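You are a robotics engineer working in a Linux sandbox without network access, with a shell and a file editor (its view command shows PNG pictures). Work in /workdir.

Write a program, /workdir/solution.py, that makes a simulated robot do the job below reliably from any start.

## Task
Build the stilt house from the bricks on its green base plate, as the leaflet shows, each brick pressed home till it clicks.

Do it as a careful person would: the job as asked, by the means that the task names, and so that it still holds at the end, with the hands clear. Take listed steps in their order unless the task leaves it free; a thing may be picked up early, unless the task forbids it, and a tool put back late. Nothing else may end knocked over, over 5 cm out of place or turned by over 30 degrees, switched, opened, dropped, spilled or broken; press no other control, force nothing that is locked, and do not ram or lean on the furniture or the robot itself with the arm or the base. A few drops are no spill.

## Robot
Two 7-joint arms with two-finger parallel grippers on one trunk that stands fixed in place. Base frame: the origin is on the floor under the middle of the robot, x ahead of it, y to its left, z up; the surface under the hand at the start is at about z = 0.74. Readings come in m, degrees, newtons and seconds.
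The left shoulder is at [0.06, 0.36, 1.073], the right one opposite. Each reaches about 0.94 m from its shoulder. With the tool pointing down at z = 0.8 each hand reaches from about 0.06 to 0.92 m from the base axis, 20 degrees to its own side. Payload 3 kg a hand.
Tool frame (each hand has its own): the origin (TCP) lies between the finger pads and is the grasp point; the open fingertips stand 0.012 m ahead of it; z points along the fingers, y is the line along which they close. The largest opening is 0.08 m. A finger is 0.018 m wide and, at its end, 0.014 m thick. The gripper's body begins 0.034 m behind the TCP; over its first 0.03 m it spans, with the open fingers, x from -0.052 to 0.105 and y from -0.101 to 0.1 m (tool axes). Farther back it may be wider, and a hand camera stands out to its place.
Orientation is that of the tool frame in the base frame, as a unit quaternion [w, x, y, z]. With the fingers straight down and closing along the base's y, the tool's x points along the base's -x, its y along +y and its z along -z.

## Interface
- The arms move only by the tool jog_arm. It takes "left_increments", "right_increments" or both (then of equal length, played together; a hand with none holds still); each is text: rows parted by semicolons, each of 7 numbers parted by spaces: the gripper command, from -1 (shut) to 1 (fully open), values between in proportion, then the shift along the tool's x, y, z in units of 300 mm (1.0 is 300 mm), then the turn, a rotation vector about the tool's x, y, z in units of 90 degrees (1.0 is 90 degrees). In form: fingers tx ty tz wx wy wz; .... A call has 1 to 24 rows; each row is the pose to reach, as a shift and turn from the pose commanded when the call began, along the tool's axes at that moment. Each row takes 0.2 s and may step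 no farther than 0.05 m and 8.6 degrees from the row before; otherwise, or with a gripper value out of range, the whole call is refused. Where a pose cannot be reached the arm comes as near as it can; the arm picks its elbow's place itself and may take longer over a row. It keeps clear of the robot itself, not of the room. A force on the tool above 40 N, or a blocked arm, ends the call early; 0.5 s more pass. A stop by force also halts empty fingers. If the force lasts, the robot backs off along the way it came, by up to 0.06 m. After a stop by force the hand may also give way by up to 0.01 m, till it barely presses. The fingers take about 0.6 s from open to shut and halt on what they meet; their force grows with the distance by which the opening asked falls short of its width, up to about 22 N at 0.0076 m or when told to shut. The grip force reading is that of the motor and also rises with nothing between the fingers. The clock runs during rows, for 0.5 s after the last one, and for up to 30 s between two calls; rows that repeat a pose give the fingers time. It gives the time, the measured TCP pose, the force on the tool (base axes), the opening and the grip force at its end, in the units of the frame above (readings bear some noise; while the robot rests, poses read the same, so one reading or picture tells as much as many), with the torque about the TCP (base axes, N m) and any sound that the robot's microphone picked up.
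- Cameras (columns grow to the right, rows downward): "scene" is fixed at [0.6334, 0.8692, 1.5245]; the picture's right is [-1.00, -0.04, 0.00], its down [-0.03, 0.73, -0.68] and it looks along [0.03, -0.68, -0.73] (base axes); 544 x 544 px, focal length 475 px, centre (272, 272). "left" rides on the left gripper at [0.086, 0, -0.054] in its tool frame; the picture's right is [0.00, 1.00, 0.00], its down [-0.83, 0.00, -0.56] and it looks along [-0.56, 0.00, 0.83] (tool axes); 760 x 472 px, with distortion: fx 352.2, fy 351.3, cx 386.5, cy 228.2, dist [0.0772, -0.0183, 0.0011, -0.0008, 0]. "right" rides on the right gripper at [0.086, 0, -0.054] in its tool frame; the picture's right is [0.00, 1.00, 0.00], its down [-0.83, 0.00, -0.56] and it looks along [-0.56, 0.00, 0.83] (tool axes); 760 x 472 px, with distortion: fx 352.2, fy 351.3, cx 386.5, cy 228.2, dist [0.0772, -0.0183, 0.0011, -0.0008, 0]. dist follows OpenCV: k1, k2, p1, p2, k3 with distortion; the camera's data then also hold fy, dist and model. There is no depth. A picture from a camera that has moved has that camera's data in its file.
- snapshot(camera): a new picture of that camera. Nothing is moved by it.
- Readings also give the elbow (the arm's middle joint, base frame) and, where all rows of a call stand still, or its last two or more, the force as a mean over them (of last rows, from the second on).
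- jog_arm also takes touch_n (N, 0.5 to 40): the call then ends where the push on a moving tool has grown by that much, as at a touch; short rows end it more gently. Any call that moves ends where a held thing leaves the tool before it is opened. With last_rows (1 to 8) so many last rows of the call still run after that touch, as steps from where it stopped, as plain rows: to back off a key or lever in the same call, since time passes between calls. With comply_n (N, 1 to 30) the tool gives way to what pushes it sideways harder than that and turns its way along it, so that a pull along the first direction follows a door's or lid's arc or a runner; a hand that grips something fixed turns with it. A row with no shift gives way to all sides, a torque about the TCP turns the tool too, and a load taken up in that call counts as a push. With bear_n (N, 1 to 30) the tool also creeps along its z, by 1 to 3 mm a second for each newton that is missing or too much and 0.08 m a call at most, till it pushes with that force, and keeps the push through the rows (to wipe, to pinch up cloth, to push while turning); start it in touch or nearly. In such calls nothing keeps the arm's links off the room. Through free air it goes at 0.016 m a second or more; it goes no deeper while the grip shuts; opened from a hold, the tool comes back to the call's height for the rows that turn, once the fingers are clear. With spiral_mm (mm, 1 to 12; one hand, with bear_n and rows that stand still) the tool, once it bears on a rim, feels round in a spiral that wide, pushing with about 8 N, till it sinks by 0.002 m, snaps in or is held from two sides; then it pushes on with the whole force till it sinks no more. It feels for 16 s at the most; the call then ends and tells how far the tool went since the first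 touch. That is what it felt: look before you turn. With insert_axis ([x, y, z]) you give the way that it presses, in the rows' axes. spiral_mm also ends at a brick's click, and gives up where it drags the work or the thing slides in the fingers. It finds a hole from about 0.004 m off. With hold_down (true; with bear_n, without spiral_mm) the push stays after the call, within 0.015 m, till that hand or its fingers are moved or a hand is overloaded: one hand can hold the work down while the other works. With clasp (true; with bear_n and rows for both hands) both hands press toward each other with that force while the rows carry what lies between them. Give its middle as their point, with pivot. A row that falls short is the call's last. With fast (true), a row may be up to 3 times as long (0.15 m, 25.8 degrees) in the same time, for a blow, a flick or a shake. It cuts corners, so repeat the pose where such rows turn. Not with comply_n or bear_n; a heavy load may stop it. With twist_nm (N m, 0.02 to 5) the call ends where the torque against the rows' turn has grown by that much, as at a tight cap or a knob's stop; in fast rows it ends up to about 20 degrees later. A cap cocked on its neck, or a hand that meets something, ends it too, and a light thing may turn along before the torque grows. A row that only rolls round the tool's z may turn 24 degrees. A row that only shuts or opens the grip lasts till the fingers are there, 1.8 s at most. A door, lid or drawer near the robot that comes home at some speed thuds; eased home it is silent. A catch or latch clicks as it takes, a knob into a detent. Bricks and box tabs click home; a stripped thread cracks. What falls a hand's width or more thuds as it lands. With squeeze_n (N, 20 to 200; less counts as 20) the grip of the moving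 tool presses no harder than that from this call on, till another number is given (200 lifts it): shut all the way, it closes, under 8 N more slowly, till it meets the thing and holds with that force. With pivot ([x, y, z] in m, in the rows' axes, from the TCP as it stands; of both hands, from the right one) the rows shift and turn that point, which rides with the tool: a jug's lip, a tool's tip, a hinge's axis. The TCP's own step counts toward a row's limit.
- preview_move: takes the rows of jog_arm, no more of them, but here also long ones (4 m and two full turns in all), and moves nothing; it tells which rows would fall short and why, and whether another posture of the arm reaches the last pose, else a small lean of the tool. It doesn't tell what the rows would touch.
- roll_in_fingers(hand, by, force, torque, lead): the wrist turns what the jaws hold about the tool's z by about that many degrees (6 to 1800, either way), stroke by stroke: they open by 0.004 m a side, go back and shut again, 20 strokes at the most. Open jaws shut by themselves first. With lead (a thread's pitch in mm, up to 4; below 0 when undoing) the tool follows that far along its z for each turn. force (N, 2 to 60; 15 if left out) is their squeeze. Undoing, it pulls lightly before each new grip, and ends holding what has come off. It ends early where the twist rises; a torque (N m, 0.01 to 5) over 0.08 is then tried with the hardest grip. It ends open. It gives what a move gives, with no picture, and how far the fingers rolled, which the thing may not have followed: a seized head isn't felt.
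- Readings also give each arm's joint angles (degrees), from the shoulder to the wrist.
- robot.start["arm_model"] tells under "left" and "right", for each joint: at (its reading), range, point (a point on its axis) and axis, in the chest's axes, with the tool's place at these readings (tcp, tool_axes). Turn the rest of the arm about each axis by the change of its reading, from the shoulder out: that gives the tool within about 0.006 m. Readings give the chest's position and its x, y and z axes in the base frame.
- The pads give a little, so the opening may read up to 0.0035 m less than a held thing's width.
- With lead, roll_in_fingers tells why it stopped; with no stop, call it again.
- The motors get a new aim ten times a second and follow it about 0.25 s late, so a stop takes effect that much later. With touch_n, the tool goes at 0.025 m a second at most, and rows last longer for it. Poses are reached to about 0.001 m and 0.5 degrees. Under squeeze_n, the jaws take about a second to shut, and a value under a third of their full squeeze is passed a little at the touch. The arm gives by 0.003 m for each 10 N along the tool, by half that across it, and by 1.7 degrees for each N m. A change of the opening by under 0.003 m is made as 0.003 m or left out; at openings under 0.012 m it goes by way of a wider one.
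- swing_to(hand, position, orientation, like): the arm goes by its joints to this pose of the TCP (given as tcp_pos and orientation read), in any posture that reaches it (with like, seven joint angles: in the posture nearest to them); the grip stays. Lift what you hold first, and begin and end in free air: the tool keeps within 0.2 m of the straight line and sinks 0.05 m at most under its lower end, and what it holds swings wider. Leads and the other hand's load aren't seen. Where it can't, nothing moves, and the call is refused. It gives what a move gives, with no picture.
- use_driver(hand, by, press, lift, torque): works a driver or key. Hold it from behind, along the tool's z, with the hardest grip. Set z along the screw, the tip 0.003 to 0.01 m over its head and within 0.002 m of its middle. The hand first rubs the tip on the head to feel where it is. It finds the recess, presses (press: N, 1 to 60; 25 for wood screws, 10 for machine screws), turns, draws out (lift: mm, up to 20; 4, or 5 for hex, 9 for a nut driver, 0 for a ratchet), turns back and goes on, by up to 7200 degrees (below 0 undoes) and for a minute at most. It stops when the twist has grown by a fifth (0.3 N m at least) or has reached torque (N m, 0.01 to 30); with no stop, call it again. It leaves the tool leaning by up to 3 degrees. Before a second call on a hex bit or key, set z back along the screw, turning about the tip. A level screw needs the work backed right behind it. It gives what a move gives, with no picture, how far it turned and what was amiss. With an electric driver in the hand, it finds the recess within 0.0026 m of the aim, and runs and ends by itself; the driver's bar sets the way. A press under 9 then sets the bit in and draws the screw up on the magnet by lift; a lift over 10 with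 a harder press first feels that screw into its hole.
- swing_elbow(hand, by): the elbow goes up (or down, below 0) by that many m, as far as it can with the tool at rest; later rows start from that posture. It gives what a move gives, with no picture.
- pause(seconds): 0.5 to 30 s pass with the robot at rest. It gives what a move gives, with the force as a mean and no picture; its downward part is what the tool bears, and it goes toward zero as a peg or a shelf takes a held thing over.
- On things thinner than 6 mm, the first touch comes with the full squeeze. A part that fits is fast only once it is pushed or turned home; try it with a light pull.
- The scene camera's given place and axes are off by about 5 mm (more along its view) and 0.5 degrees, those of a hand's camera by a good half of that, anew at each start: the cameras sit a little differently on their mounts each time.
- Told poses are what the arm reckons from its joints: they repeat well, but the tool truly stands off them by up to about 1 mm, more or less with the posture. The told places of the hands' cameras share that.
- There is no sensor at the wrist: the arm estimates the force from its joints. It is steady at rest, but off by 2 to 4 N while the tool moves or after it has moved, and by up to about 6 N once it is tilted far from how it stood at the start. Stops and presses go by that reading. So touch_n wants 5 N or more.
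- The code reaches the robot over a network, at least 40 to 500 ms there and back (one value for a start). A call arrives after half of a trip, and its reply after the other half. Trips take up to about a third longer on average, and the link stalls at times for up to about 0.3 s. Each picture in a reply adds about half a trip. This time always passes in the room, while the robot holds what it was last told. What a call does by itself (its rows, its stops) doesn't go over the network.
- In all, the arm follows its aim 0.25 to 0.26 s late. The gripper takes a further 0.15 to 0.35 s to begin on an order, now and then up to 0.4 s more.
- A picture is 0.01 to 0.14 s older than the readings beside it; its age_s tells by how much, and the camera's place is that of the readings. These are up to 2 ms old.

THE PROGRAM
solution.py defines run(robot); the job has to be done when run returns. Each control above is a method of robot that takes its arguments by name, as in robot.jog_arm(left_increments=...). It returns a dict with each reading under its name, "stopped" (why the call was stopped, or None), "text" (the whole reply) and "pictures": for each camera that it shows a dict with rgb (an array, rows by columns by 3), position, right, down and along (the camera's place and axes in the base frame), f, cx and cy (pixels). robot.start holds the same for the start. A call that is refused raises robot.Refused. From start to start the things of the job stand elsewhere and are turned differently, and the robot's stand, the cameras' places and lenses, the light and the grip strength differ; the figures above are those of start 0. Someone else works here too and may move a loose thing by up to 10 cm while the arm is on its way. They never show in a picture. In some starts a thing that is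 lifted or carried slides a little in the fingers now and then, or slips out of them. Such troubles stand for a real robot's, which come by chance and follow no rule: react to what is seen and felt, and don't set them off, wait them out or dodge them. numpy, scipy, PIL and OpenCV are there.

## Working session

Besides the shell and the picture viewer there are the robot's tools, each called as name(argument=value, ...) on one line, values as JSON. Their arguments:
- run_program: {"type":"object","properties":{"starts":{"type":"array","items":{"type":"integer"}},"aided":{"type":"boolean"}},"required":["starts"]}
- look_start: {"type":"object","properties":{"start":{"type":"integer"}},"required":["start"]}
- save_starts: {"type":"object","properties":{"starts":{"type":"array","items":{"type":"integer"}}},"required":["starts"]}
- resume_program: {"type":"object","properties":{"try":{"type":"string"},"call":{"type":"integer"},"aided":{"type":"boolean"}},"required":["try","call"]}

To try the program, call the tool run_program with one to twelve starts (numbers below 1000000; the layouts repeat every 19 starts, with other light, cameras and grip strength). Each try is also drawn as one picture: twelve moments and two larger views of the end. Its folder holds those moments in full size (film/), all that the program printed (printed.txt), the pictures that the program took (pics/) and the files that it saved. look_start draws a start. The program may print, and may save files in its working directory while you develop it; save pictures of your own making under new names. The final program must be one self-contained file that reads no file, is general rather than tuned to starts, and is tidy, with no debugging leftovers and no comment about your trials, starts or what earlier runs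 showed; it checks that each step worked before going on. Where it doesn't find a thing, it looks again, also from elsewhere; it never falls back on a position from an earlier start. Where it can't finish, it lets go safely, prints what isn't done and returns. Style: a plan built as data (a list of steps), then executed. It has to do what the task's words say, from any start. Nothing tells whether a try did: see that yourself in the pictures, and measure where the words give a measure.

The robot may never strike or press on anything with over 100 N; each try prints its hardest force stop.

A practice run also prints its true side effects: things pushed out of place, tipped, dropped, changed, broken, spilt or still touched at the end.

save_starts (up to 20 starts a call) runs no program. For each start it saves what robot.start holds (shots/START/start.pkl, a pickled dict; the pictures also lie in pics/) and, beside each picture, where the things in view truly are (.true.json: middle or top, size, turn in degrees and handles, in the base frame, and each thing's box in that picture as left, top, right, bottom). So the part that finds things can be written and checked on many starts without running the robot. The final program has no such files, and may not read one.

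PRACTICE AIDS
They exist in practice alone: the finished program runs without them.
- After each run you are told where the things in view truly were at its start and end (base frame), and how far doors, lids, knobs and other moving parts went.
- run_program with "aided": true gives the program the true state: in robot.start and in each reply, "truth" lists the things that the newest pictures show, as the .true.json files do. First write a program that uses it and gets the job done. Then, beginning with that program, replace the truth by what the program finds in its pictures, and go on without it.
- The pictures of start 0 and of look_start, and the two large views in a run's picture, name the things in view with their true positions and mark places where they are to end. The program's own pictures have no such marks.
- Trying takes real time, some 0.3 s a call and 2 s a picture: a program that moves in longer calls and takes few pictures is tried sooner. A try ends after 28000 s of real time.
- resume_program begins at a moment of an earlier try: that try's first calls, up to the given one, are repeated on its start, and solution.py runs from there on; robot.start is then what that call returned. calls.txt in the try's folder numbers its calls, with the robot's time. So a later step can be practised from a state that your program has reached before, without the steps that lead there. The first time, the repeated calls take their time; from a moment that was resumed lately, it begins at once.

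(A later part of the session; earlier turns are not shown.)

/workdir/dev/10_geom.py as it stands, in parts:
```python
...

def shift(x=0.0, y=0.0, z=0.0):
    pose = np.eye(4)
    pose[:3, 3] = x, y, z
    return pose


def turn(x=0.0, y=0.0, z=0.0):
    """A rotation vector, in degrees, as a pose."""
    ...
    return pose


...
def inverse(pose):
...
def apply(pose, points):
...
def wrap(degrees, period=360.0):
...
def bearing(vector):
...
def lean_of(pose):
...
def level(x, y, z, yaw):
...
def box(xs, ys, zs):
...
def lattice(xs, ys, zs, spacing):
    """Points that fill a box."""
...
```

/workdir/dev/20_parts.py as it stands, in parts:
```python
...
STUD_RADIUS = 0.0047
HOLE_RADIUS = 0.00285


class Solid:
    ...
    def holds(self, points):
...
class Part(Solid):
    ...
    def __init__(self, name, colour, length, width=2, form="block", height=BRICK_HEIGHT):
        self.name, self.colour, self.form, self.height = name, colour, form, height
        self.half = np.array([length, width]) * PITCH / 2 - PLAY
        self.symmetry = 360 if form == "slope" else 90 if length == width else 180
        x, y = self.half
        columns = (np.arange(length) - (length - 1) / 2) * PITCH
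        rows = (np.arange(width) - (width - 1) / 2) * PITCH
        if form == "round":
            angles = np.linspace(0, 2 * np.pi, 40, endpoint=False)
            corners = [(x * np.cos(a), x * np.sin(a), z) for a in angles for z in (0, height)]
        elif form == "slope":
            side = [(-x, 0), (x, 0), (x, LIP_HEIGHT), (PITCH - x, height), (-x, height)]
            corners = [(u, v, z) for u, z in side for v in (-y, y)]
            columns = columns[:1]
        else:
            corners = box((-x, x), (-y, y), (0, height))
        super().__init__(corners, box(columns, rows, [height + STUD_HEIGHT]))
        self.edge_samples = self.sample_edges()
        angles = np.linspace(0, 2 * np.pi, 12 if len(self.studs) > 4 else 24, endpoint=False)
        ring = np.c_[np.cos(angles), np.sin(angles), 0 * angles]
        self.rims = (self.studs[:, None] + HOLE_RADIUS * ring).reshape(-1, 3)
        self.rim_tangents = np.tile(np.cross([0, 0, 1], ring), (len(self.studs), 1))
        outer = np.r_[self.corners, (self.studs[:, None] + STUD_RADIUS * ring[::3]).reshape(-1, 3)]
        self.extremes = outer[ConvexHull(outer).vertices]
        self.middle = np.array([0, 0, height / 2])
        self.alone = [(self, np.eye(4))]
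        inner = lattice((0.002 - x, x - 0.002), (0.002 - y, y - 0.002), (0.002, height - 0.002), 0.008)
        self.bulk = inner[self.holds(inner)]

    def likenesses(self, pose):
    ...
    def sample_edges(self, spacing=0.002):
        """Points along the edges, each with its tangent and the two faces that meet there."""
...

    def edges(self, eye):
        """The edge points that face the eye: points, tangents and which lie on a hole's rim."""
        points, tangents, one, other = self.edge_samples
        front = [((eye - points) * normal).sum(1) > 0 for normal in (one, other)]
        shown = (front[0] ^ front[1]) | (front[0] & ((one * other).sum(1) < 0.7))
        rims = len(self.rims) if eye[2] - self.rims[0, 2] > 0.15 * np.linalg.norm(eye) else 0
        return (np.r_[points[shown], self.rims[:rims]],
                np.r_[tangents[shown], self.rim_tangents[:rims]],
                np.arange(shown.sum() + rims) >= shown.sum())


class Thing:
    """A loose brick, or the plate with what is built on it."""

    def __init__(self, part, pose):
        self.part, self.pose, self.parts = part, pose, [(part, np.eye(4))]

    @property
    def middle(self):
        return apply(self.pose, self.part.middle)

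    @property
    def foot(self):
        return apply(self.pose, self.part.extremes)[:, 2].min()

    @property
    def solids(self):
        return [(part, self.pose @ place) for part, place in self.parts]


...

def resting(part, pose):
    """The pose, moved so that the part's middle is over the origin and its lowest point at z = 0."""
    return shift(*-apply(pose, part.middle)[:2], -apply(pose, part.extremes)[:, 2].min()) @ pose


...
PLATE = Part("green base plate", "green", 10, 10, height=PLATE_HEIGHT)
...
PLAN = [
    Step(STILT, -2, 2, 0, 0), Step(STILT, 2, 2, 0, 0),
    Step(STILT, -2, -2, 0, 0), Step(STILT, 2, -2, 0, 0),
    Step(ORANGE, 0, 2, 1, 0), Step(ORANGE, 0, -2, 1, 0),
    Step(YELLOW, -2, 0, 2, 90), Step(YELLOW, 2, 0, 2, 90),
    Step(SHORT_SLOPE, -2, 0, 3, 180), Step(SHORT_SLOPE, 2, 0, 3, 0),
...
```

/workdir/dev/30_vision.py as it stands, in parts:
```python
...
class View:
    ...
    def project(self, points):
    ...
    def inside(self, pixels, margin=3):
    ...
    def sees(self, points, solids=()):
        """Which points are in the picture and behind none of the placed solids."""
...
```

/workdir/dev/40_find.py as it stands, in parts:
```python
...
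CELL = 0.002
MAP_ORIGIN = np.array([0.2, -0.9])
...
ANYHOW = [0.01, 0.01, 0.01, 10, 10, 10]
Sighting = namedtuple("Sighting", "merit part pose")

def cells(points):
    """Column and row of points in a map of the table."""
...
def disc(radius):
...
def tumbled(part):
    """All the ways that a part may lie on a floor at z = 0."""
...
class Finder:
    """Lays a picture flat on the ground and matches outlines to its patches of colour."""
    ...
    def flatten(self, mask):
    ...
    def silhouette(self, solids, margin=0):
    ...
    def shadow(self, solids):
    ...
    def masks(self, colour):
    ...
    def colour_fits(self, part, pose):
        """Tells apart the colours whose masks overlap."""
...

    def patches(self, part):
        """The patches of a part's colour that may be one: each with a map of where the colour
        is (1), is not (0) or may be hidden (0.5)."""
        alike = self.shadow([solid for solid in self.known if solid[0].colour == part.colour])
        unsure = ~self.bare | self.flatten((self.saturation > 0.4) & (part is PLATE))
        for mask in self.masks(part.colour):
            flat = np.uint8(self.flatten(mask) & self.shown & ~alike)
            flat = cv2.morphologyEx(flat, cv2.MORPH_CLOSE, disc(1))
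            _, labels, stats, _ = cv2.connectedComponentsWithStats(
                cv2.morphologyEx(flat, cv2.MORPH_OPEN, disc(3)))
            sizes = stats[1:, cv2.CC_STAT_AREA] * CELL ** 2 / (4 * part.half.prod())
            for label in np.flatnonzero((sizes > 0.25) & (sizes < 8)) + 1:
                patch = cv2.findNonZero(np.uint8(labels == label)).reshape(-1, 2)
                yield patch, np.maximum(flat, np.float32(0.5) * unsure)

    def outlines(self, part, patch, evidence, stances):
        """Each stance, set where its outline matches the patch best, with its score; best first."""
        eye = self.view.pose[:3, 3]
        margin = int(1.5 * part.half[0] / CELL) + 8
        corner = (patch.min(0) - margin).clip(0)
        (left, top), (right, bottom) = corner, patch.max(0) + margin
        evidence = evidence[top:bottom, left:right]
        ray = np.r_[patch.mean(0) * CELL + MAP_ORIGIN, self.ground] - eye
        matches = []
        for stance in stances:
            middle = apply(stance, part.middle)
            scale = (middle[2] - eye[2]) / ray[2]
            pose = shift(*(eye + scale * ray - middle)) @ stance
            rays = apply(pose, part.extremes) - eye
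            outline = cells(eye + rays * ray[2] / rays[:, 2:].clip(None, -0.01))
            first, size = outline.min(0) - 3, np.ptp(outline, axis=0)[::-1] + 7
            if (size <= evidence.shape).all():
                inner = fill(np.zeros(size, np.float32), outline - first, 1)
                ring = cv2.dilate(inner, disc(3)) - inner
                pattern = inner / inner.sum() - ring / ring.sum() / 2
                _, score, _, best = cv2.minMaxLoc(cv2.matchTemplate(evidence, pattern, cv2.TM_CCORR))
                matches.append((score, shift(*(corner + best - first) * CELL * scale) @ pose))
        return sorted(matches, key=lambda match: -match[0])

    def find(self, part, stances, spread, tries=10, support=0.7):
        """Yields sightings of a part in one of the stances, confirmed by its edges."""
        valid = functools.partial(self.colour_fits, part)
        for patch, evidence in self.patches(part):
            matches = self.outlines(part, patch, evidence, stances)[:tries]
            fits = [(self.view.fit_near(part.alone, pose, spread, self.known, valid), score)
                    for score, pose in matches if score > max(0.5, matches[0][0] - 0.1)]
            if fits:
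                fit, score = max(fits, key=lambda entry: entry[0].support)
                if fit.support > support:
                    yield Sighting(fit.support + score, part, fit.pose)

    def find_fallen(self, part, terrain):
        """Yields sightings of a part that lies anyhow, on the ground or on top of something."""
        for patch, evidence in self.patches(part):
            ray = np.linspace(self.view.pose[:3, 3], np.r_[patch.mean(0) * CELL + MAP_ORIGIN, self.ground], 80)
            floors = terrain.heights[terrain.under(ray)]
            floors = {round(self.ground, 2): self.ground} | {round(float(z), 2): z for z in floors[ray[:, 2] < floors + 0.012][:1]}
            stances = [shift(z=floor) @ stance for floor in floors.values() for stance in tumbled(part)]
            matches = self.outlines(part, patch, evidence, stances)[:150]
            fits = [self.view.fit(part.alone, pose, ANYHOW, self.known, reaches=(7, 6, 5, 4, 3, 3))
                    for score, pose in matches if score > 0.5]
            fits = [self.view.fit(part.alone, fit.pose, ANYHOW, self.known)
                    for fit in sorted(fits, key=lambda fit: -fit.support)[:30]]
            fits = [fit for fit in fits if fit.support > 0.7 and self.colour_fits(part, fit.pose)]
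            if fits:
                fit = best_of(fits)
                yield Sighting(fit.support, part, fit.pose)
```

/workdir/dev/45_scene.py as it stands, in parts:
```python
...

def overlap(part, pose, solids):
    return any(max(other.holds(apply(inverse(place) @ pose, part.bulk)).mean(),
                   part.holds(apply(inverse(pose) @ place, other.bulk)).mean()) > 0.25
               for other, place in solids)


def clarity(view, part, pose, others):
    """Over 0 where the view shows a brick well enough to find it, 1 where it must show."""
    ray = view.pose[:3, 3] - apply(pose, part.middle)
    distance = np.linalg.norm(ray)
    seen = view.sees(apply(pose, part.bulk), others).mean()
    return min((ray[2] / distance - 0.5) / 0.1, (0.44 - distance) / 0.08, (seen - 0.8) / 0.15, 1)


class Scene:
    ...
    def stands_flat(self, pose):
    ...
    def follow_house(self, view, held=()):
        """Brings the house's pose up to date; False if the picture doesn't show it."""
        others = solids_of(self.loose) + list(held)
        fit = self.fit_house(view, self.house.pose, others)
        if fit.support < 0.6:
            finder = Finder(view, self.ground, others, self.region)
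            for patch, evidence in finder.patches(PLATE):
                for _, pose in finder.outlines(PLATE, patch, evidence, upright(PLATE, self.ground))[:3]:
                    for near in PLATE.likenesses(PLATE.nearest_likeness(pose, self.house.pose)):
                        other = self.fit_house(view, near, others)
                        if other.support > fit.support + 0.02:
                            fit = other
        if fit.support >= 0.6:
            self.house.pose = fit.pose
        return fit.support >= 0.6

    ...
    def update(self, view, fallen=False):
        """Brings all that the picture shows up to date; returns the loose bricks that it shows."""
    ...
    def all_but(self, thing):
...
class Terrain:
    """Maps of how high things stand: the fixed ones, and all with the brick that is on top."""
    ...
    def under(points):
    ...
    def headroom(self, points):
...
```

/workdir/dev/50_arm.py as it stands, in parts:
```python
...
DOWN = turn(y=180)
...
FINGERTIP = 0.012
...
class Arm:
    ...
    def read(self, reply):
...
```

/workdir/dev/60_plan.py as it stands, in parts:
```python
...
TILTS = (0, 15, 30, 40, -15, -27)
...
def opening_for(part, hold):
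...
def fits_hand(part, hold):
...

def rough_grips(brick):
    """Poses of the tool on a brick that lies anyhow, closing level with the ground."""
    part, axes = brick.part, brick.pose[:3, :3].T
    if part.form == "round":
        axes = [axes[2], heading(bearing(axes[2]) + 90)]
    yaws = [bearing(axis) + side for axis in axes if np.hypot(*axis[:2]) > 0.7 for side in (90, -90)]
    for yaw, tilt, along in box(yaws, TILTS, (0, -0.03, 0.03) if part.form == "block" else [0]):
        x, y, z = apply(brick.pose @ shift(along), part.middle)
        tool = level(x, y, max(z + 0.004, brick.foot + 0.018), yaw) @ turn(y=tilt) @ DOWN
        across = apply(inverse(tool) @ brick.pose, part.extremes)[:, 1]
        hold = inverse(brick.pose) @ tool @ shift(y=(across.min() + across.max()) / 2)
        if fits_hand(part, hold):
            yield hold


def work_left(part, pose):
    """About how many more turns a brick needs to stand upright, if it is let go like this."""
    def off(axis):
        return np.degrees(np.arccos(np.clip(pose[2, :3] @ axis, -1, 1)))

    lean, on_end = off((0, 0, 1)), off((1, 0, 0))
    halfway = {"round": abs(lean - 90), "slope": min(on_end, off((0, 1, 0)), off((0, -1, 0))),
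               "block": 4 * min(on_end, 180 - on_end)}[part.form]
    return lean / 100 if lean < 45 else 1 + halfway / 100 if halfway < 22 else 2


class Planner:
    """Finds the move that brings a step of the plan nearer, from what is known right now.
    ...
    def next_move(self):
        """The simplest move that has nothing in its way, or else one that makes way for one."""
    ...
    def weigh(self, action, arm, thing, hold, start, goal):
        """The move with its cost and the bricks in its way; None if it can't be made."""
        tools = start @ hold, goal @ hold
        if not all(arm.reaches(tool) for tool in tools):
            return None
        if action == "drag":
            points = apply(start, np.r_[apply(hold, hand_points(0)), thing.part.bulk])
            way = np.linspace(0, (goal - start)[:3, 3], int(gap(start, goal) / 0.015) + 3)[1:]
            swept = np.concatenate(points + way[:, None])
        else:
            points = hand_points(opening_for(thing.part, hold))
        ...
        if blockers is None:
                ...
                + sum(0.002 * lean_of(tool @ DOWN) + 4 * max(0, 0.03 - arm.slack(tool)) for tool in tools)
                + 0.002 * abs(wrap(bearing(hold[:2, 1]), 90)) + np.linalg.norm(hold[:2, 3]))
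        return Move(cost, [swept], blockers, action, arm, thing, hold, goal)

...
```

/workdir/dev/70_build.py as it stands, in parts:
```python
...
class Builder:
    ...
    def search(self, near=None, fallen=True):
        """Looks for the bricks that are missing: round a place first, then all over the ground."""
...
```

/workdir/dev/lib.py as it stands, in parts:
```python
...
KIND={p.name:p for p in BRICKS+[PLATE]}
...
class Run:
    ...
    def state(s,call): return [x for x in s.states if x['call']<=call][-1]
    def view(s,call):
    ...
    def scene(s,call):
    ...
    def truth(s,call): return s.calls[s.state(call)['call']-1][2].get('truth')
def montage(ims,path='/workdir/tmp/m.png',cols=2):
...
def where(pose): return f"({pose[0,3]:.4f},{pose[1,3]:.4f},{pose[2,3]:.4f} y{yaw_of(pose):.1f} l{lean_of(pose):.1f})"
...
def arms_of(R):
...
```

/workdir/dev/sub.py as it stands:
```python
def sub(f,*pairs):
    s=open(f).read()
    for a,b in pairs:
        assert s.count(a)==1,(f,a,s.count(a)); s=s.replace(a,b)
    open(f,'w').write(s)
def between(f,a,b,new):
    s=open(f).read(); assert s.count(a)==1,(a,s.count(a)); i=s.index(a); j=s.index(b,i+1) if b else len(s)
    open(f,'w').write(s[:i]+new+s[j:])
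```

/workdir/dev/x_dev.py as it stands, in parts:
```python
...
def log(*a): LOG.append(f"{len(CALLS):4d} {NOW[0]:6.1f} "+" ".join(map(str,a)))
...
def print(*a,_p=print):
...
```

```bash
cd /workdir && cat > tmp/a.py <<'E'
exec(open('/workdir/dev/lib.py').read())
R=Run('013_start13')
for c in range(75,87):
    r=R.calls[c-1][2]; t=r.get('truth') or []
    if 'left_tcp_pos' in r: p=r
    print(c,R.calls[c-1][0],p['left_tcp_pos'],p['left_opening'],p['left_finger_force'],[(x['centre'],x['tilt'],x['foot_top_z']) for x in t if ('round' in x['name'] or 'plate' in x['name']) and np.hypot(*(np.array(x['centre'])-p['left_tcp_pos'])[:2])<.06], r['text'].split('heard:')[1][:20] if 'heard:' in r['text'] else '')
print(R.calls[79][1]); print(R.calls[79][2]['text'])
E
python3 tmp/a.py
```

```text
75 jog_arm [0.6417, 0.535, 0.7637] 0.0304 35.4 [([0.641, 0.536, 0.757], 0, [0.746, 0.769])] 
76 jog_arm [0.7522, 0.1838, 0.8016] 0.0307 36.4 [([0.715, 0.211, 0.751], 0, [0.746, 0.756]), ([0.752, 0.185, 0.795], 0, [0.783, 0.807])] 
77 pause [0.7522, 0.1843, 0.8018] 0.0307 35.6 [([0.715, 0.211, 0.751], 0, [0.746, 0.756]), ([0.752, 0.185, 0.795], 0, [0.783, 0.807])] 
78 snapshot [0.7522, 0.1843, 0.8018] 0.0307 35.6 [([0.715, 0.211, 0.751], 0, [0.746, 0.756]), ([0.752, 0.185, 0.795], 0, [0.783, 0.807])] 
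79 jog_arm [0.7524, 0.184, 0.8006] 0.0307 36.0 [([0.715, 0.211, 0.751], 0, [0.746, 0.756]), ([0.752, 0.185, 0.794], 0, [0.782, 0.806])] 
80 jog_arm [0.7524, 0.1817, 0.7835] 0.0282 36.2 [([0.718, 0.211, 0.751], 0, [0.746, 0.756]), ([0.752, 0.183, 0.766], 10, [0.752, 0.781])] 
81 pause [0.7521, 0.1829, 0.7837] 0.0282 36.0 [([0.717, 0.212, 0.751], 0, [0.746, 0.756]), ([0.751, 0.184, 0.766], 10, [0.752, 0.781])] 
82 snapshot [0.7521, 0.1829, 0.7837] 0.0282 36.0 [([0.717, 0.212, 0.751], 0, [0.746, 0.756]), ([0.751, 0.184, 0.766], 10, [0.752, 0.781])] 
83 jog_arm [0.7511, 0.183, 0.8123] 0.0282 35.8 [([0.717, 0.212, 0.777], 4, [0.763, 0.79]), ([0.75, 0.184, 0.795], 10, [0.781, 0.809])] 
84 jog_arm [0.7019, 0.1891, 0.9557] 0.0282 35.9 [([0.666, 0.162, 0.92], 4, [0.906, 0.934]), ([0.7, 0.189, 0.939], 10, [0.924, 0.953])] 
85 pause [0.7021, 0.1892, 0.9557] 0.0282 35.9 [([0.666, 0.163, 0.92], 4, [0.906, 0.934]), ([0.7, 0.189, 0.938], 10, [0.924, 0.953])] 
86 snapshot [0.7021, 0.1892, 0.9557] 0.0282 35.9 [([0.666, 0.163, 0.92], 4, [0.906, 0.934]), ([0.7, 0.189, 0.938], 10, [0.924, 0.953])] 
{'left_increments': '-1.000000 -0.002300 -0.001342 0.080763 -0.002802 0.003173 0.000870', 'touch_n': 9}
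time_s: 163.2
left_tcp_pos: [0.7524, 0.1817, 0.7835]
left_orientation: [-0.001, 0.675, 0.738, -0.002]
left_force: [-0.4, 1.2, -0.2]
left_wrist_torque: [-0.13, -0.01, -0.06]
left_opening: 0.0282
left_finger_force: 36.2
left_joint angles: [17.3, 51.5, -3.6, 83.7, 4.2, 45.0, -72.8]
left_elbow: [0.3469, 0.2761, 1.2049]
right_tcp_pos: [0.5721, -0.5905, 1.0003]
right_orientation: [0.001, -0.5, 0.866, 0.0]
right_force: [0.8, 0.5, -0.8]
right_wrist_torque: [0.02, 0.1, 0.05]
right_opening: 0.08
right_finger_force: 0.0
right_joint angles: [-17.9, 6.8, -6.5, 121.0, 1.1, 52.2, -85.0]
right_elbow: [0.1699, -0.405, 1.3771]
left joints allow a turn about the tool's z of: [160.0, -210.0]
chest position: [0.0001, 0.0002, 1.073]
chest axes: [[1.0, 0.0, -0.0001], [0.0, 1.0, 0.0], [0.0001, 0.0, 1.0]]
stopped in row 1 (left hand): the force on the tool changed by as much as was asked; the commanded pose now lies on the row's line, as far along as the tool got
```

```bash
cd /workdir && cat > tmp/a.py <<'E'
import glob,re,pickle,numpy as np
for d in sorted(glob.glob('runs/01*')):
    for l in open(d+'/log.txt'):
        m=re.search(r'sight (\w+) rel \[(.*?)\].*dH \[(.*?)\]',l)
        if m:
            dh=np.array(m[3].split(),float); rel=np.array(m[2].split(),float)
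            if (abs(dh[0])>1.8 or abs(dh[1])>1.5 or abs(dh[2])>3): print(d[5:],l.split()[0],m[1],'h',rel[2],'dH',dh)
E
python3 tmp/a.py | head -70
```

```text
010_start0 496 res3 h 0.56 dH [ 0.04 -2.72  0.1 ]
010_start7 58 brr4 h 29.57 dH [ 1.19 -1.66 -0.63]
010_start7 445 res3 h 0.04 dH [-0.09 -2.69 -0.16]Traceback (most recent call last):
  File "/workdir/tmp/a.py", line 3, in <module>
    for l in open(d+'/log.txt'):
             ~~~~^^^^^^^^^^^^^^
FileNotFoundError: [Errno 2] No such file or directory: 'runs/011_start4/log.txt'
```

```bash
cd /workdir && sed -i "s#glob.glob('runs/01\*')#glob.glob('runs/01[023]*')#" tmp/a.py && python3 tmp/a.py | head -70; cat > tmp/b.py <<'E'
# true in-hand slides between consecutive calls while carrying
exec(open('/workdir/dev/lib.py').read())
for d in sorted(glob.glob('runs/01[023]*')):
    R=Run(d[5:]); last={}
    for i,(n,kw,r) in enumerate(R.calls):
        if 'left_tcp_pos' not in r: continue
        for s in ('left','right'):
            cur=None
            if r[s+'_finger_force']>20 and .02<r[s+'_opening']<.04:
                tcp=np.array(r[s+'_tcp_pos']); ts=[x for x in r.get('truth') or [] if 'brick' in x['name'] and np.linalg.norm(x['centre']-tcp)<.022]
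                if ts:
                    t=min(ts,key=lambda x:np.linalg.norm(x['centre']-tcp+[0,0,.007])); w,x,y,z=r[s+'_orientation']
                    cur=(t['centre']-tcp)@Rotation.from_quat([x,y,z,w]).as_matrix()*1000,t['tilt'],t['name'],r[s+'_opening']
            if cur and last.get(s) and last[s][2]==cur[2] and (np.abs(cur[0]-last[s][0]).max()>2.2): print(d[5:],i+1,cur[2][:24],(cur[0]-last[s][0]).round(1),last[s][1],cur[1],last[s][3],cur[3],'z',r[s+'_tcp_pos'][2],'Fz',r[s+'_force'][2])
            last[s]=cur
E
python3 tmp/b.py | head -60
```

```text
010_start0 496 res3 h 0.56 dH [ 0.04 -2.72  0.1 ]
010_start7 58 brr4 h 29.57 dH [ 1.19 -1.66 -0.63]
010_start7 445 res3 h 0.04 dH [-0.09 -2.69 -0.16]
012_start3 301 yeb12 h 25.74 dH [0.22 3.67 0.03]
012_start5 42 brr4 h 30.91 dH [ 1.87 -0.99 -0.88]
012_start5 583 res3 h 31.06 dH [ 0.61 -1.56  1.29]
012_start8 259 yeb12 h 27.95 dH [0.24 1.98 0.01]
012_start8 394 whb12 h 25.5 dH [0.46 2.53 0.17]
013_start15 375 yeb12 h 3.42 dH [0.18 2.99 0.  ]
013_start15 719 res3 h 19.96 dH [ 0.16  0.15 -4.06]
013_start15 729 res3 h 19.25 dH [-0.4   2.62 -4.6 ]
013_start15 767 res3 h 26.88 dH [ 0.73  3.68 -0.09]
013_start15 786 res3 h 18.83 dH [0.02 0.52 3.13]
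013_start15 796 res3 h 18.09 dH [0.53 1.67 6.11]
013_start15 811 res3 h 19.47 dH [-0.54  0.77  5.82]
010_start1 200 white two-by-six brick [0.1 0.1 2.4] 0 0 0.0308 0.0307 z 0.787 Fz -1.8
012_start3 299 yellow two-by-six brick [-0.3 -0.5  3. ] 0 0 0.0308 0.0308 z 0.8389 Fz -1.5
012_start8 257 yellow two-by-six brick [-0.2 -0.1  2.4] 0 0 0.0307 0.0307 z 0.8477 Fz 1.7
012_start8 392 white two-by-six brick [ 0.6 -0.5  2.8] 0 0 0.0307 0.0307 z 0.8659 Fz 1.6
013_start11 314 orange two-by-six brick [0.  0.4 3.8] 0 0 0.0307 0.0307 z 0.8092 Fz -0.4
013_start11 413 red two-by-two sloped br [2.3 0.2 0.8] 0 0 0.031 0.031 z 0.8083 Fz -1.4
013_start13 80 brown round brick [ 0.3  0.1 10.9] 0 10 0.0307 0.0282 z 0.7835 Fz -0.2
013_start15 370 yellow two-by-six brick [-0.1 -0.2  3.4] 0 0 0.031 0.031 z 0.8224 Fz 4.1
013_start15 686 red two-by-three sloped  [0.8 0.6 4.2] 0 0 0.031 0.031 z 0.8839 Fz -0.8
013_start15 752 red two-by-three sloped  [-0.6  0.1  3. ] 3 11 0.031 0.031 z 0.9614 Fz -2.0
013_start15 765 red two-by-three sloped  [-0.2 -0.5  3.9] 0 1 0.031 0.0307 z 0.8842 Fz 1.3
013_start15 817 red two-by-three sloped  [-0.3  0.5  3.9] 16 1 0.031 0.031 z 0.803 Fz 0.6
013_start15 834 red two-by-three sloped  [-0.7 -0.5  4.7] 0 2 0.031 0.031 z 0.7995 Fz -0.6
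013_start17 245 orange two-by-six brick [ 0.4 -0.1  2.3] 0 0 0.031 0.031 z 0.8324 Fz 2.9
```

```bash
cd /workdir && cat > tmp/odd.py <<'E'
exec(open('/workdir/dev/lib.py').read())
out=[]
for d in sorted(glob.glob('runs/'+sys.argv[1]+'*')):
    R=Run(d[5:])
    for st in R.states:
        c=st['call']; ts=R.truth(c) or []
        if st['house'] is None: continue
        for t in ts:
            if 'brick' in t['name'] and t['tilt']>3 and np.linalg.norm(t['centre']-st['pose'][:3,3])>.025:
                v=R.view(c); ray=v.pose[:3,3]-t['centre']; dist=np.linalg.norm(ray)
                if dist<.42 and ray[2]/dist>.5 and v.inside(v.project(np.array([t['centre']])),25)[0]:
                    out.append((d[5:],c,t,dist))
pickle.dump(out,open(f'tmp/odd{sys.argv[1]}.pkl','wb'))
print(len(out)); print(out[0])
seen={}; ims=[]
for name,c,t,dist in out:
    k=(name,t['name'],tuple(np.round(np.array(t['centre'])/.012)),round(t['tilt']/15))
    if k not in seen or dist<seen[k][3]: seen[k]=(name,c,t,dist)
for name,c,t,dist in seen.values():
    v=Run(name).view(c); p=v.project(np.array([t['centre']]))[0]; h=int(352*(.06 if 'six' in t['name'] else .04)/dist)
    im=cv2.getRectSubPix(v.rgb[...,::-1].copy(),(2*h,2*h),tuple(map(float,p))); im=cv2.resize(np.clip(im*1.4,0,255).astype(np.uint8),(220,220),interpolation=cv2.INTER_CUBIC)
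    cv2.putText(im,f"{name[9:]}:{c} t{t['tilt']}",(3,14),0,.5,(255,255,0),1); ims.append(im)
print(len(ims)); montage(ims[:42],cols=7)
E
OMP_NUM_THREADS=1 python3 tmp/odd.py 013
```

```text
121
('013_start11', 127, {'name': 'brown round brick', 'centre': [0.677, 0.048, 0.781], 'size': [0.032, 0.032, 0.023], 'yaw': -93.0, 'tilt': 12, 'foot_top_z': [0.765, 0.797]}, np.float64(0.28084000714876806))
25
```

View /workdir/tmp/m.png

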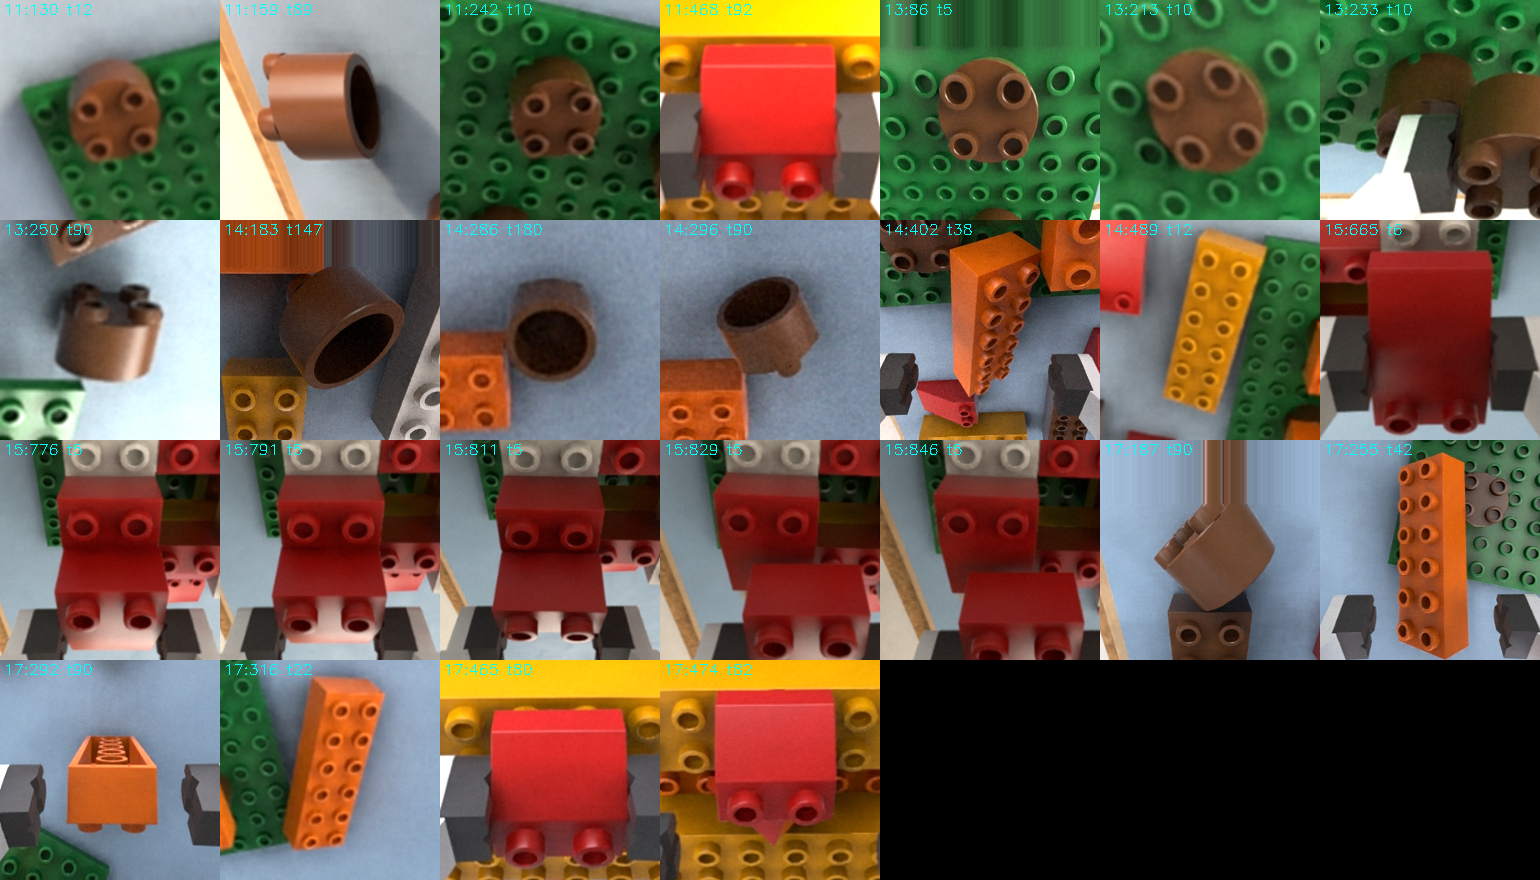

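```bash
cd /workdir && rm -rf dev_bak2 && cp -r dev dev_bak2 && cat > tmp/e.py <<'E'
import sys; sys.path.insert(0,'dev')
from sub import *
sub('dev/20_parts.py',("HOLE_RADIUS = 0.00285\n","HOLE_RADIUS = 0.00285\nWALL = 0.0025\n"))
between('dev/20_parts.py',"        self.edge_samples = self.sample_edges()","        outer = np.r_[",'''        self.edge_samples = self.sample_edges()
        angles = np.linspace(0, 2 * np.pi, 12 if len(self.studs) > 4 else 24, endpoint=False)
        ring = np.c_[np.cos(angles), np.sin(angles), 0 * angles]
        self.hubs, self.spokes = self.studs.repeat(len(ring), 0), np.tile(ring, (len(self.studs), 1))
''')
between('dev/20_parts.py',"    def edges(self, eye):","class Thing",'''    def edges(self, eye):
        """The edge points that face the eye: points, tangents and which lie on a hole's rim."""
        points, tangents, one, other = self.edge_samples
        front = [((eye - points) * normal).sum(1) > 0 for normal in (one, other)]
        shown = (front[0] ^ front[1]) | (front[0] & ((one * other).sum(1) < 0.7))
        groups = [(points[shown], tangents[shown], False)]
        rise = (eye[2] - self.studs[0, 2]) / np.linalg.norm(eye)
        if rise > 0.3:      # the holes in the studs
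            groups.append((self.hubs + HOLE_RADIUS * self.spokes, np.cross(UP, self.spokes), True))
        else:               # the ends of the studs
            end = self.spokes @ eye * np.sign(-rise) > 0.4 * np.linalg.norm(eye[:2])
            groups.append(((self.hubs + STUD_RADIUS * self.spokes)[end], np.cross(UP, self.spokes[end]), False))
        if rise < -0.4:     # the hollow underside
            low = points[:, 2] < 1e-6
            out = (one + other)[low] + UP
            inner = points[low] - WALL * out
            within = (np.abs(inner[:, :2]) < self.half - 0.99 * WALL).all(1)
            groups.append((inner[within], np.cross(out[within], UP), True))
        points, tangents, rims = zip(*groups)
        return np.concatenate(points), np.concatenate(tangents), np.repeat(rims, list(map(len, points)))


''')
sub('dev/10_geom.py',("def shift(x=0.0","UP = np.array([0.0, 0.0, 1.0])\n\n\ndef shift(x=0.0"))
between('dev/40_find.py',"    def patches(self, part):","    def outlines(",'''    def patches(self, part):
        """The patches of a part's colour that may be one: each with a map of where the colour
        is (1), is not (0) or may be hidden (0.5), and with the colour's mask in the picture."""
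        alike = self.shadow(self.alike(part))
        unsure = ~self.bare | self.flatten((self.saturation > 0.4) & (part is PLATE))
        for mask in self.masks(part.colour):
            flat = np.uint8(self.flatten(mask) & self.shown & ~alike)
            flat = cv2.morphologyEx(flat, cv2.MORPH_CLOSE, disc(1))
            _, labels, stats, _ = cv2.connectedComponentsWithStats(
                cv2.morphologyEx(flat, cv2.MORPH_OPEN, disc(3)))
            sizes = stats[1:, cv2.CC_STAT_AREA] * CELL ** 2 / (4 * part.half.prod())
            for label in np.flatnonzero((sizes > 0.25) & (sizes < 8)) + 1:
                patch = cv2.findNonZero(np.uint8(labels == label)).reshape(-1, 2)
                yield Patch(patch, np.maximum(flat, np.float32(0.5) * unsure), mask > 0)

    def alike(self, part):
        return [solid for solid in self.known if solid[0].colour == part.colour]

    def coverage(self, part, pose, mask):
        """1 if the colour fills all that shows of the part and ends at its outline."""
        points = apply(pose, part.bulk)
        columns, rows = self.view.project(points[self.view.sees(points, self.known)]).astype(int).T
        ring = self.silhouette([(part, pose)], 7) & ~self.silhouette([(part, pose)] + self.known, 3)
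        return mask[rows, columns].sum() / max(len(rows), 0.4 * len(points)) - mask[ring].sum() / (ring.sum() + 1)

''')
sub('dev/40_find.py',('Sighting = namedtuple','Patch = namedtuple("Patch", "cells evidence mask")\nSighting = namedtuple'),
("def outlines(self, part, patch, evidence, stances):","def outlines(self, part, patch, stances):"),
("corner = (patch.min(0) - margin).clip(0)","corner = (patch.cells.min(0) - margin).clip(0)"),
("corner, patch.max(0) + margin","corner, patch.cells.max(0) + margin"),
("evidence = evidence[top:bottom","evidence = patch.evidence[top:bottom"),
("        ray = np.r_[patch.mean(0) * CELL + MAP_ORIGIN, self.ground] - eye","        ray = self.middle_of(patch) - eye"),
("    def outlines(","    def middle_of(self, patch):\n        return np.r_[patch.cells.mean(0) * CELL + MAP_ORIGIN, self.ground]\n\n    def outlines("),
("""        for patch, evidence in self.patches(part):
            matches = self.outlines(part, patch, evidence, stances)[:tries]""","""        for patch in self.patches(part):
            matches = self.outlines(part, patch, stances)[:tries]"""))
between('dev/40_find.py',"    def find_fallen(",None,'''    def find_fallen(self, part, terrain):
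        """Yields sightings of a part that lies anyhow, on the ground or on top of something."""
        def rests(pose):
            points = apply(pose, part.bulk)
            return (points[:, 2].min() > self.ground - 0.004 and terrain.headroom(points) < 0.012
                    and not overlap(part, pose, self.known, 0.12))

        for patch in self.patches(part):
            ray = np.linspace(self.view.pose[:3, 3], self.middle_of(patch), 80)
            below = terrain.heights[terrain.under(ray)]
            floors = [self.ground] + [z for z in below[ray[:, 2] < below + 0.012][:1] if z > self.ground + 0.015]
            stances = [shift(z=floor) @ stance for floor in floors for stance in tumbled(part)]
            matches = self.outlines(part, patch, stances)
            poses = itertools.islice((pose for score, pose in matches if score > 0.3 and terrain.headroom(apply(pose, part.bulk)) < 0.02), 200)
            fits = [self.view.fit(part.alone, pose, ANYHOW, self.known, reaches=(7, 6, 5, 4, 3, 3))
                    for pose in poses]
            fits = [self.view.fit(part.alone, fit.pose, ANYHOW, self.known)
                    for fit in sorted(fits, key=lambda fit: -fit.support)[:30]]
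            sightings = [Sighting(fit.support + self.coverage(part, fit.pose, patch.mask) / 2, part, fit.pose)
                         for fit in fits if fit.support > 0.65 and rests(fit.pose) and self.colour_fits(part, fit.pose)]
            if sightings:
                yield max(sightings, key=lambda sighting: sighting.merit)
''')
between('dev/45_scene.py',"def overlap(","def clarity","")
sub('dev/45_scene.py',("""            for patch, evidence in finder.patches(PLATE):
                for _, pose in finder.outlines(PLATE, patch, evidence, upright""","""            for patch in finder.patches(PLATE):
                for _, pose in finder.outlines(PLATE, patch, upright"""))
sub('dev/20_parts.py',("def resting(",'''def overlap(part, pose, solids, share=0.25):
    return any(max(other.holds(apply(inverse(place) @ pose, part.bulk)).mean(),
                   part.holds(apply(inverse(pose) @ place, other.bulk)).mean()) > share
               for other, place in solids)


def resting('''))
E
python3 tmp/e.py; cat > tmp/t20.py <<'E'
# fallen-brick detection against truth
exec(open('/workdir/dev/lib.py').read())
from multiprocessing import Pool
cv2.setNumThreads(1)
data=[]
for f in sys.argv[1].split(','): data+=pickle.load(open(f'tmp/odd{f}.pkl','rb'))
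seen={}
for name,c,t,dist in data:
    k=(name,t['name'],tuple(np.round(np.array(t['centre'])/.03)),round(t['tilt']/15)); seen.setdefault(k,[]).append((name,c,t,dist))
cases=[x for v in seen.values() for x in [y for y in v if Run(y[0]).state(y[1])['load'] is None][:4] if not (x[0]=='013_start13' and x[1]<200)]
def one(case):
    name,c,t,dist=case; R=Run(name); v=R.view(c); S=R.scene(c); part=KIND[t['name']]
    S.loose=[b for b in S.loose if np.linalg.norm(b.middle-t['centre'])>.02 and (S.stands_flat(b.pose) or b.part is not part)]
    S.follow_house(v); t0=time.process_time()
    F=Finder(v,S.ground,S.all_but(None),S.region); ss=sorted(F.find_fallen(part,Terrain(S,0)),key=lambda s:-s.merit)
    def d(s):
        e=apply(s.pose,[0,0,.0117])-t['centre']; ok=np.linalg.norm(e)<.007 and abs(lean_of(s.pose)-t['tilt'])<10
        return f"{'OK' if ok else 'xx'} {s.merit:.2f} e{np.linalg.norm(e)*1000:.0f} l{lean_of(s.pose):.0f}"
    return f"{name[9:]}:{c} {part.colour[:2]}{part.form[0]} t{t['tilt']} d{dist:.2f} {time.process_time()-t0:.0f}s | "+' | '.join(map(d,ss))
with Pool(2) as p:
    for r in p.imap(one,cases): print(r)
E
OMP_NUM_THREADS=1 python3 tmp/t20.py 013
```

```text
11:127 brr t12 d0.28 6s | OK 1.25 e4 l8
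11:130 brr t12 d0.24 4s | OK 1.33 e5 l9
11:239 brr t10 d0.28 6s | OK 1.38 e2 l9 | xx 0.93 e232 l19
11:242 brr t10 d0.22 4s | OK 1.39 e2 l10
11:144 brr t89 d0.27 9s | OK 1.28 e4 l89
11:159 brr t89 d0.10 4s | 
11:182 brr t89 d0.33 2s | OK 1.23 e6 l89
11:186 brr t89 d0.13 2s | OK 1.18 e3 l89
11:478 res t92 d0.17 4s | xx 1.47 e38 l1
11:482 res t92 d0.40 2s | 
11:486 res t92 d0.35 2s | xx 0.97 e68 l150
11:489 res t92 d0.30 3s | xx 1.42 e12 l86
13:250 brr t10 d0.33 8s | 
13:250 brr t90 d0.28 10s | xx 1.21 e1 l59
14:100 brr t147 d0.29 4s | xx 1.42 e10 l145
14:183 brr t147 d0.08 2s | OK 1.16 e1 l146
14:198 brr t180 d0.32 4s | OK 1.17 e5 l173
14:276 brr t180 d0.31 4s | xx 1.28 e10 l177
14:283 brr t180 d0.35 4s | xx 1.28 e10 l175
14:286 brr t180 d0.29 6s | xx 1.30 e11 l176 | xx 0.84 e261 l99
14:293 brr t90 d0.30 4s | OK 1.38 e2 l88
14:296 brr t90 d0.23 2s | OK 1.33 e3 l89
14:399 orb t38 d0.27 13s | OK 1.46 e2 l39 | xx 1.06 e65 l105
14:402 orb t38 d0.12 4s | 
14:489 yeb t12 d0.28 4s | OK 1.49 e3 l12
14:492 yeb t12 d0.31 7s | OK 1.46 e4 l14 | xx 0.76 e145 l133
14:501 yeb t12 d0.33 4s | OK 1.46 e2 l14
14:504 yeb t12 d0.30 7s | OK 1.49 e3 l12 | xx 0.76 e140 l119
15:859 res t5 d0.29 4s | OK 1.48 e1 l5
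15:866 res t5 d0.32 4s | xx 1.07 e139 l144
15:887 res t5 d0.33 3s | OK 1.41 e1 l4
17:137 brr t90 d0.28 8s | OK 1.44 e3 l90 | xx 1.35 e159 l49
17:153 brr t90 d0.14 2s | OK 1.40 e2 l89
17:184 brr t90 d0.30 6s | OK 1.48 e2 l90
17:187 brr t90 d0.08 4s | OK 1.31 e1 l92
17:252 orb t42 d0.27 18s | OK 1.44 e1 l43 | xx 1.11 e43 l60
17:255 orb t42 d0.13 3s | 
17:266 orb t90 d0.26 23s | OK 1.39 e1 l89
17:292 orb t90 d0.16 3s | OK 1.47 e1 l90
17:316 orb t22 d0.28 12s | OK 1.47 e0 l21
17:319 orb t22 d0.29 12s | OK 1.47 e0 l21
17:436 res t82 d0.25 3s | OK 1.50 e3 l83
17:474 res t82 d0.15 3s | xx 1.48 e35 l0
17:480 res t82 d0.36 0s | 
17:483 res t82 d0.29 4s | OK 1.50 e5 l86
```

```bash
cd /workdir && cat > tmp/a.py <<'E'
exec(open('/workdir/dev/lib.py').read())
data={(n,c):t for n,c,t,d in pickle.load(open('tmp/odd013.pkl','rb'))}
for name,c in [('013_start14',183),('013_start14',286),('013_start14',100),('013_start17',292),('013_start17',266),('013_start17',436)]:
    t=data[name,c]; R=Run(name); v=R.view(c); S=R.scene(c); part=KIND[t['name']]
    S.loose=[b for b in S.loose if np.linalg.norm(b.middle-t['centre'])>.02 and (S.stands_flat(b.pose) or b.part is not part)]
    WALL=.003
    s=max(Finder(v,S.ground,S.all_but(None),S.region).find_fallen(part,Terrain(S,0)),key=lambda s:s.merit); o=[]
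    for WALL in (.0015,.002,.0025,.003,.0035,.004):
        f=v.fit(part.alone,s.pose,ANYHOW,S.all_but(None)); o.append(f"{f.support:.2f}/{np.linalg.norm(apply(f.pose,[0,0,.0117])-t['centre'])*1000:.0f}")
    print(name,c,part.name,o)
E
OMP_NUM_THREADS=1 python3 tmp/a.py; python3 dev/story.py 013_start13 80 | head -30
```

```text
013_start14 183 brown round brick ['0.56/1', '0.52/1', '0.70/1', '0.89/1', '0.67/1', '0.59/1']
013_start14 286 brown round brick ['0.71/22', '0.77/14', '0.85/9', '0.88/5', '0.91/1', '0.89/3']
013_start14 100 brown round brick ['0.66/13', '0.90/11', '0.95/8', '0.96/5', '0.97/2', '0.94/1']
013_start17 292 orange two-by-six brick ['0.91/1', '0.91/1', '0.91/1', '0.91/1', '0.91/1', '0.91/1']
013_start17 266 orange two-by-six brick ['0.91/1', '0.91/1', '0.91/1', '0.91/1', '0.91/1', '0.91/1']
013_start17 436 red two-by-two sloped brick ['1.00/3', '1.00/3', '1.00/3', '1.00/3', '1.00/3', '1.00/3']
82 TRUE [(brund,[.751,.184,.766],-83.0,10,[.752,.781])]
82 !! the brown round brick sits badly in the fingers.
86 TRUE [(brund,[.636,.197,.933],-6.0,5,[.919,.946]),(brund,[0.7,.189,.938],-6.0,10,[.924,.953])]
86 gone [res3,res2] | 87 !! the left arm fell short.
91 TRUE [(brund,[.706,.156,.772],-84.0,10,[.758,.786]),(brund,[.662,.102,.938],-10.0,10,[.923,.952])]
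92 ! stopped in row 12 (left hand): the force on the tool passed its limit at 45 N (the readi
92 !! the left arm was stopped: stopped in row 12 (left hand): the force on 
96 TRUE [(brund,[.706,.156,.772],-84.0,10,[.758,.786]),(brund,[.619,.099,.938],-11.0,10,[.924,.952])]
97 !! the left arm fell short.
101 TRUE [(brund,[.706,.156,.772],-84.0,10,[.758,.786]),(brund,[0.58,.105,.939],-11.0,9,[.925,.953])]
103 !! something is under the brown round brick.
107 TRUE [(brund,[.708,.156,.772],-84.0,10,[.758,.786]),(brund,[.535,.115,.938],-12.0,10,[.923,.952])]
109 !! something is under the brown round brick.
113 TRUE [(brund,[.709,.155,.772],-83.0,10,[.758,.786]),(brund,[.533,.127,.938],-11.0,10,[.924,.952])]
115 !! something is under the brown round brick.
119 TRUE [(brund,[0.71,.155,.772],-83.0,11,[.758,.787]),(brund,[.532,.142,.939],-11.0,10,[.924,.953])]
127 TRUE [(brund,[0.71,.155,.772],-83.0,11,[.758,.787])]
127 new [res2(.718,.041,.781 y7 l92)]
130 gone [res2] | 134 new [res2(.751,.043,.738 y-84 l142)]
154 new [res2(.746,.042,.744 y-79 l132)] gone [res2]
158 gone [res2] | 170 attach l brr4 | 174 !! the left arm was stopped: stopped in row 2 (left hand): the force on t
179 TRUE [(brund,[0.71,.155,.772],-83.0,10,[.758,.786])]
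182 new [res2(.727,.043,.768 y10 l86)]
189 new [res2(.754,.044,.736 y-81 l156)] gone [res2]
213 gone [res2] | 225 attach l brr4 | 233 TRUE [(brund,[.768,.157,.772],-115.0,10,[.757,.786])]
233 !! the house is not where it was.
237 new [res2(.674,.051,.744 y-84 l0)]
239 !! something is under the brown round brick.
243 TRUE [(brund,[0.77,.156,.772],-115.0,10,[.757,.786])]
250 TRUE [(brund,[.774,0.16,.772],-113.0,10,[.757,.786]),(brund,[.614,.091,.761],158.0,90,[.744,.779])]
```

```bash
cd /workdir && cat > tmp/e.py <<'E'
import sys; sys.path.insert(0,'dev')
from sub import *
sub('dev/20_parts.py',("WALL = 0.0025","WALL = 0.0032"),
("""        inner = lattice((0.002 - x, x - 0.002), (0.002 - y, y - 0.002), (0.002, height - 0.002), 0.008)
        self.bulk = inner[self.holds(inner)]
""","""        self.bulk = self.filling(0.002, 0.008)

    def filling(self, depth, spacing):
        \"\"\"Points all through the body, up to a depth under its faces.\"\"\"
        x, y = self.half - depth
        points = lattice((-x, x), (-y, y), (depth, self.height - depth), spacing)
        return points[self.holds(points)]
"""))
between('dev/40_find.py',"    def find_fallen(",None,'''    def find_fallen(self, part, terrain):
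        """Yields sightings of a part that lies anyhow, on the ground or on top of something."""
        def near_floor(pose, tolerance):
            points = apply(pose, part.bulk)
            return points[:, 2].min() > self.ground - tolerance / 2 and terrain.headroom(points) < tolerance

        for patch in self.patches(part):
            ray = np.linspace(self.view.pose[:3, 3], self.middle_of(patch), 80)
            below = terrain.heights[terrain.under(ray)]
            floors = [z for z in below[ray[:, 2] < below + 0.012][:1] if z > self.ground + 0.015]
            stances = [shift(z=z) @ stance for z in floors + [self.ground] for stance in tumbled(part)]
            poses = (pose for score, pose in self.outlines(part, patch, stances)
                     if score > 0.3 and near_floor(pose, 0.02))
            fits = [self.view.fit(part.alone, pose, ANYHOW, self.known, reaches=(7, 6, 5, 4, 3, 3))
                    for pose in itertools.islice(poses, 200)]
            fits = [self.view.fit(part.alone, fit.pose, ANYHOW, self.known)
                    for fit in sorted(fits, key=lambda fit: -fit.support)[:30]]
            for pose, support in fits:
                merit = support + self.coverage(part, pose, patch.mask) / 2
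                if (merit > 1.12 and near_floor(pose, 0.012) and self.colour_fits(part, pose)
                        and not overlap(part, pose, self.known, 0.12)):
                    yield Sighting(merit, part, pose)
''')
between('dev/60_plan.py',"def rough_grips(","def work_left(",'''def rough_grips(brick):
    """Poses of the tool on a brick that lies anyhow.  The fingers close level with the ground,
    on two spots that face each other."""
    part = brick.part
    points = apply(brick.pose, np.r_[part.filling(0.0002, 0.003), part.studs])
    yaws = {round(wrap(bearing(axis), 90) / 8): bearing(axis) + np.arange(0, 360, 90)
            for axis in brick.pose[:3, :3].T if np.hypot(*axis[:2]) > 0.7}
    alongs = (0, -0.03, 0.03) if part.form == "block" else [0]
    for yaw, tilt, along, higher in box(np.ravel(list(yaws.values())), TILTS, alongs, (0, 0.005, 0.012)):
        x, y, z = apply(brick.pose @ shift(along), part.middle)
        tool = level(x, y, max(z + 0.004, brick.foot + 0.018) + higher, yaw) @ turn(y=tilt) @ DOWN
        local = apply(inverse(tool), points)
        hold = inverse(brick.pose) @ tool @ shift(y=(local[:, 1].min() + local[:, 1].max()) / 2)
        local = local[(np.abs(local[:, 0]) < 0.007) & (np.abs(local[:, 2]) < FINGERTIP - 0.002)]
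        if len(local) and fits_hand(part, hold):
            one, other = (local[out > out.max() - 0.001, ::2] for out in (local[:, 1], -local[:, 1]))
            if cKDTree(one).query(other)[0].min() < 0.006 and np.ptp(local[:, 1]) > 0.018:
                yield hold


''')
sub('dev/60_plan.py',("+ np.linalg.norm(hold[:2, 3]))","\n                + (action == \"turn\") * 5 * np.linalg.norm(hold[:3, 3] - thing.part.middle))"))
E
python3 tmp/e.py; cat > tmp/t21.py <<'E'
exec(open('/workdir/dev/lib.py').read())
for name,c in [('013_start17',436),('013_start17',483),('013_start11',489),('013_start15',887),('013_start14',489),('013_start14',399),('013_start17',252)]:
    R=Run(name); v=R.view(c); S=R.scene(c); S.loose=[b for b in S.loose if S.stands_flat(b.pose)]
    S.update(v,True); A=arms_of(R); odd=[b for b in S.loose if not S.stands_flat(b.pose)]
    t=time.time(); m=Planner(S,A,PLAN[len(S.house.parts)-1]).next_move()
    print(name,c,[(where(b.pose),len(list(rough_grips(b)))) for b in odd],f'{time.time()-t:.0f}s',m and (m.action,m.arm.side,m.thing.part.name,where(m.thing.pose),where(m.goal),round(lean_of(m.thing.pose@m.hold@DOWN)),opening_for(m.thing.part,m.hold)))
E
OMP_NUM_THREADS=1 python3 tmp/t21.py
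```

```text
Traceback (most recent call last):
  File "/workdir/tmp/t21.py", line 5, in <module>
    t=time.time(); m=Planner(S,A,PLAN[len(S.house.parts)-1]).next_move()
                     ~~~~~~~~~~~~~~~~~~~~~~~~~~~~~~~~~~~~~~~~~~~~~~~~~^^
  File "/workdir/dev/60_plan.py", line 85, in next_move
    for move in filter(None, moves):
                ~~~~~~^^^^^^^^^^^^^
  File "/workdir/dev/60_plan.py", line 100, in choices
    yield from self.clearings(brick, [apply(house.pose, PLATE.bulk)])
  File "/workdir/dev/60_plan.py", line 126, in clearings
    yield self.turn_over(brick)
          ~~~~~~~~~~~~~~^^^^^^^
  File "/workdir/dev/60_plan.py", line 237, in turn_over
    ways = [(take, turn(y=tilt) @ DOWN @ inverse(take.hold)) for take in takes for tilt in range(-45, 51, 5)]
                                                                         ^^^^^
  File "/workdir/dev/60_plan.py", line 236, in <genexpr>
    for hold in rough_grips(brick) for arm in self.arms))
                ~~~~~~~~~~~^^^^^^^
  File "/workdir/dev/60_plan.py", line 45, in rough_grips
    for yaw, tilt, along, higher in box(np.ravel(list(yaws.values())), TILTS, alongs, (0, 0.005, 0.012)):
                                    ~~~^^^^^^^^^^^^^^^^^^^^^^^^^^^^^^^^^^^^^^^^^^^^^^^^^^^^^^^^^^^^^^^^^
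TypeError: box() takes 3 positional arguments but 4 were given
```

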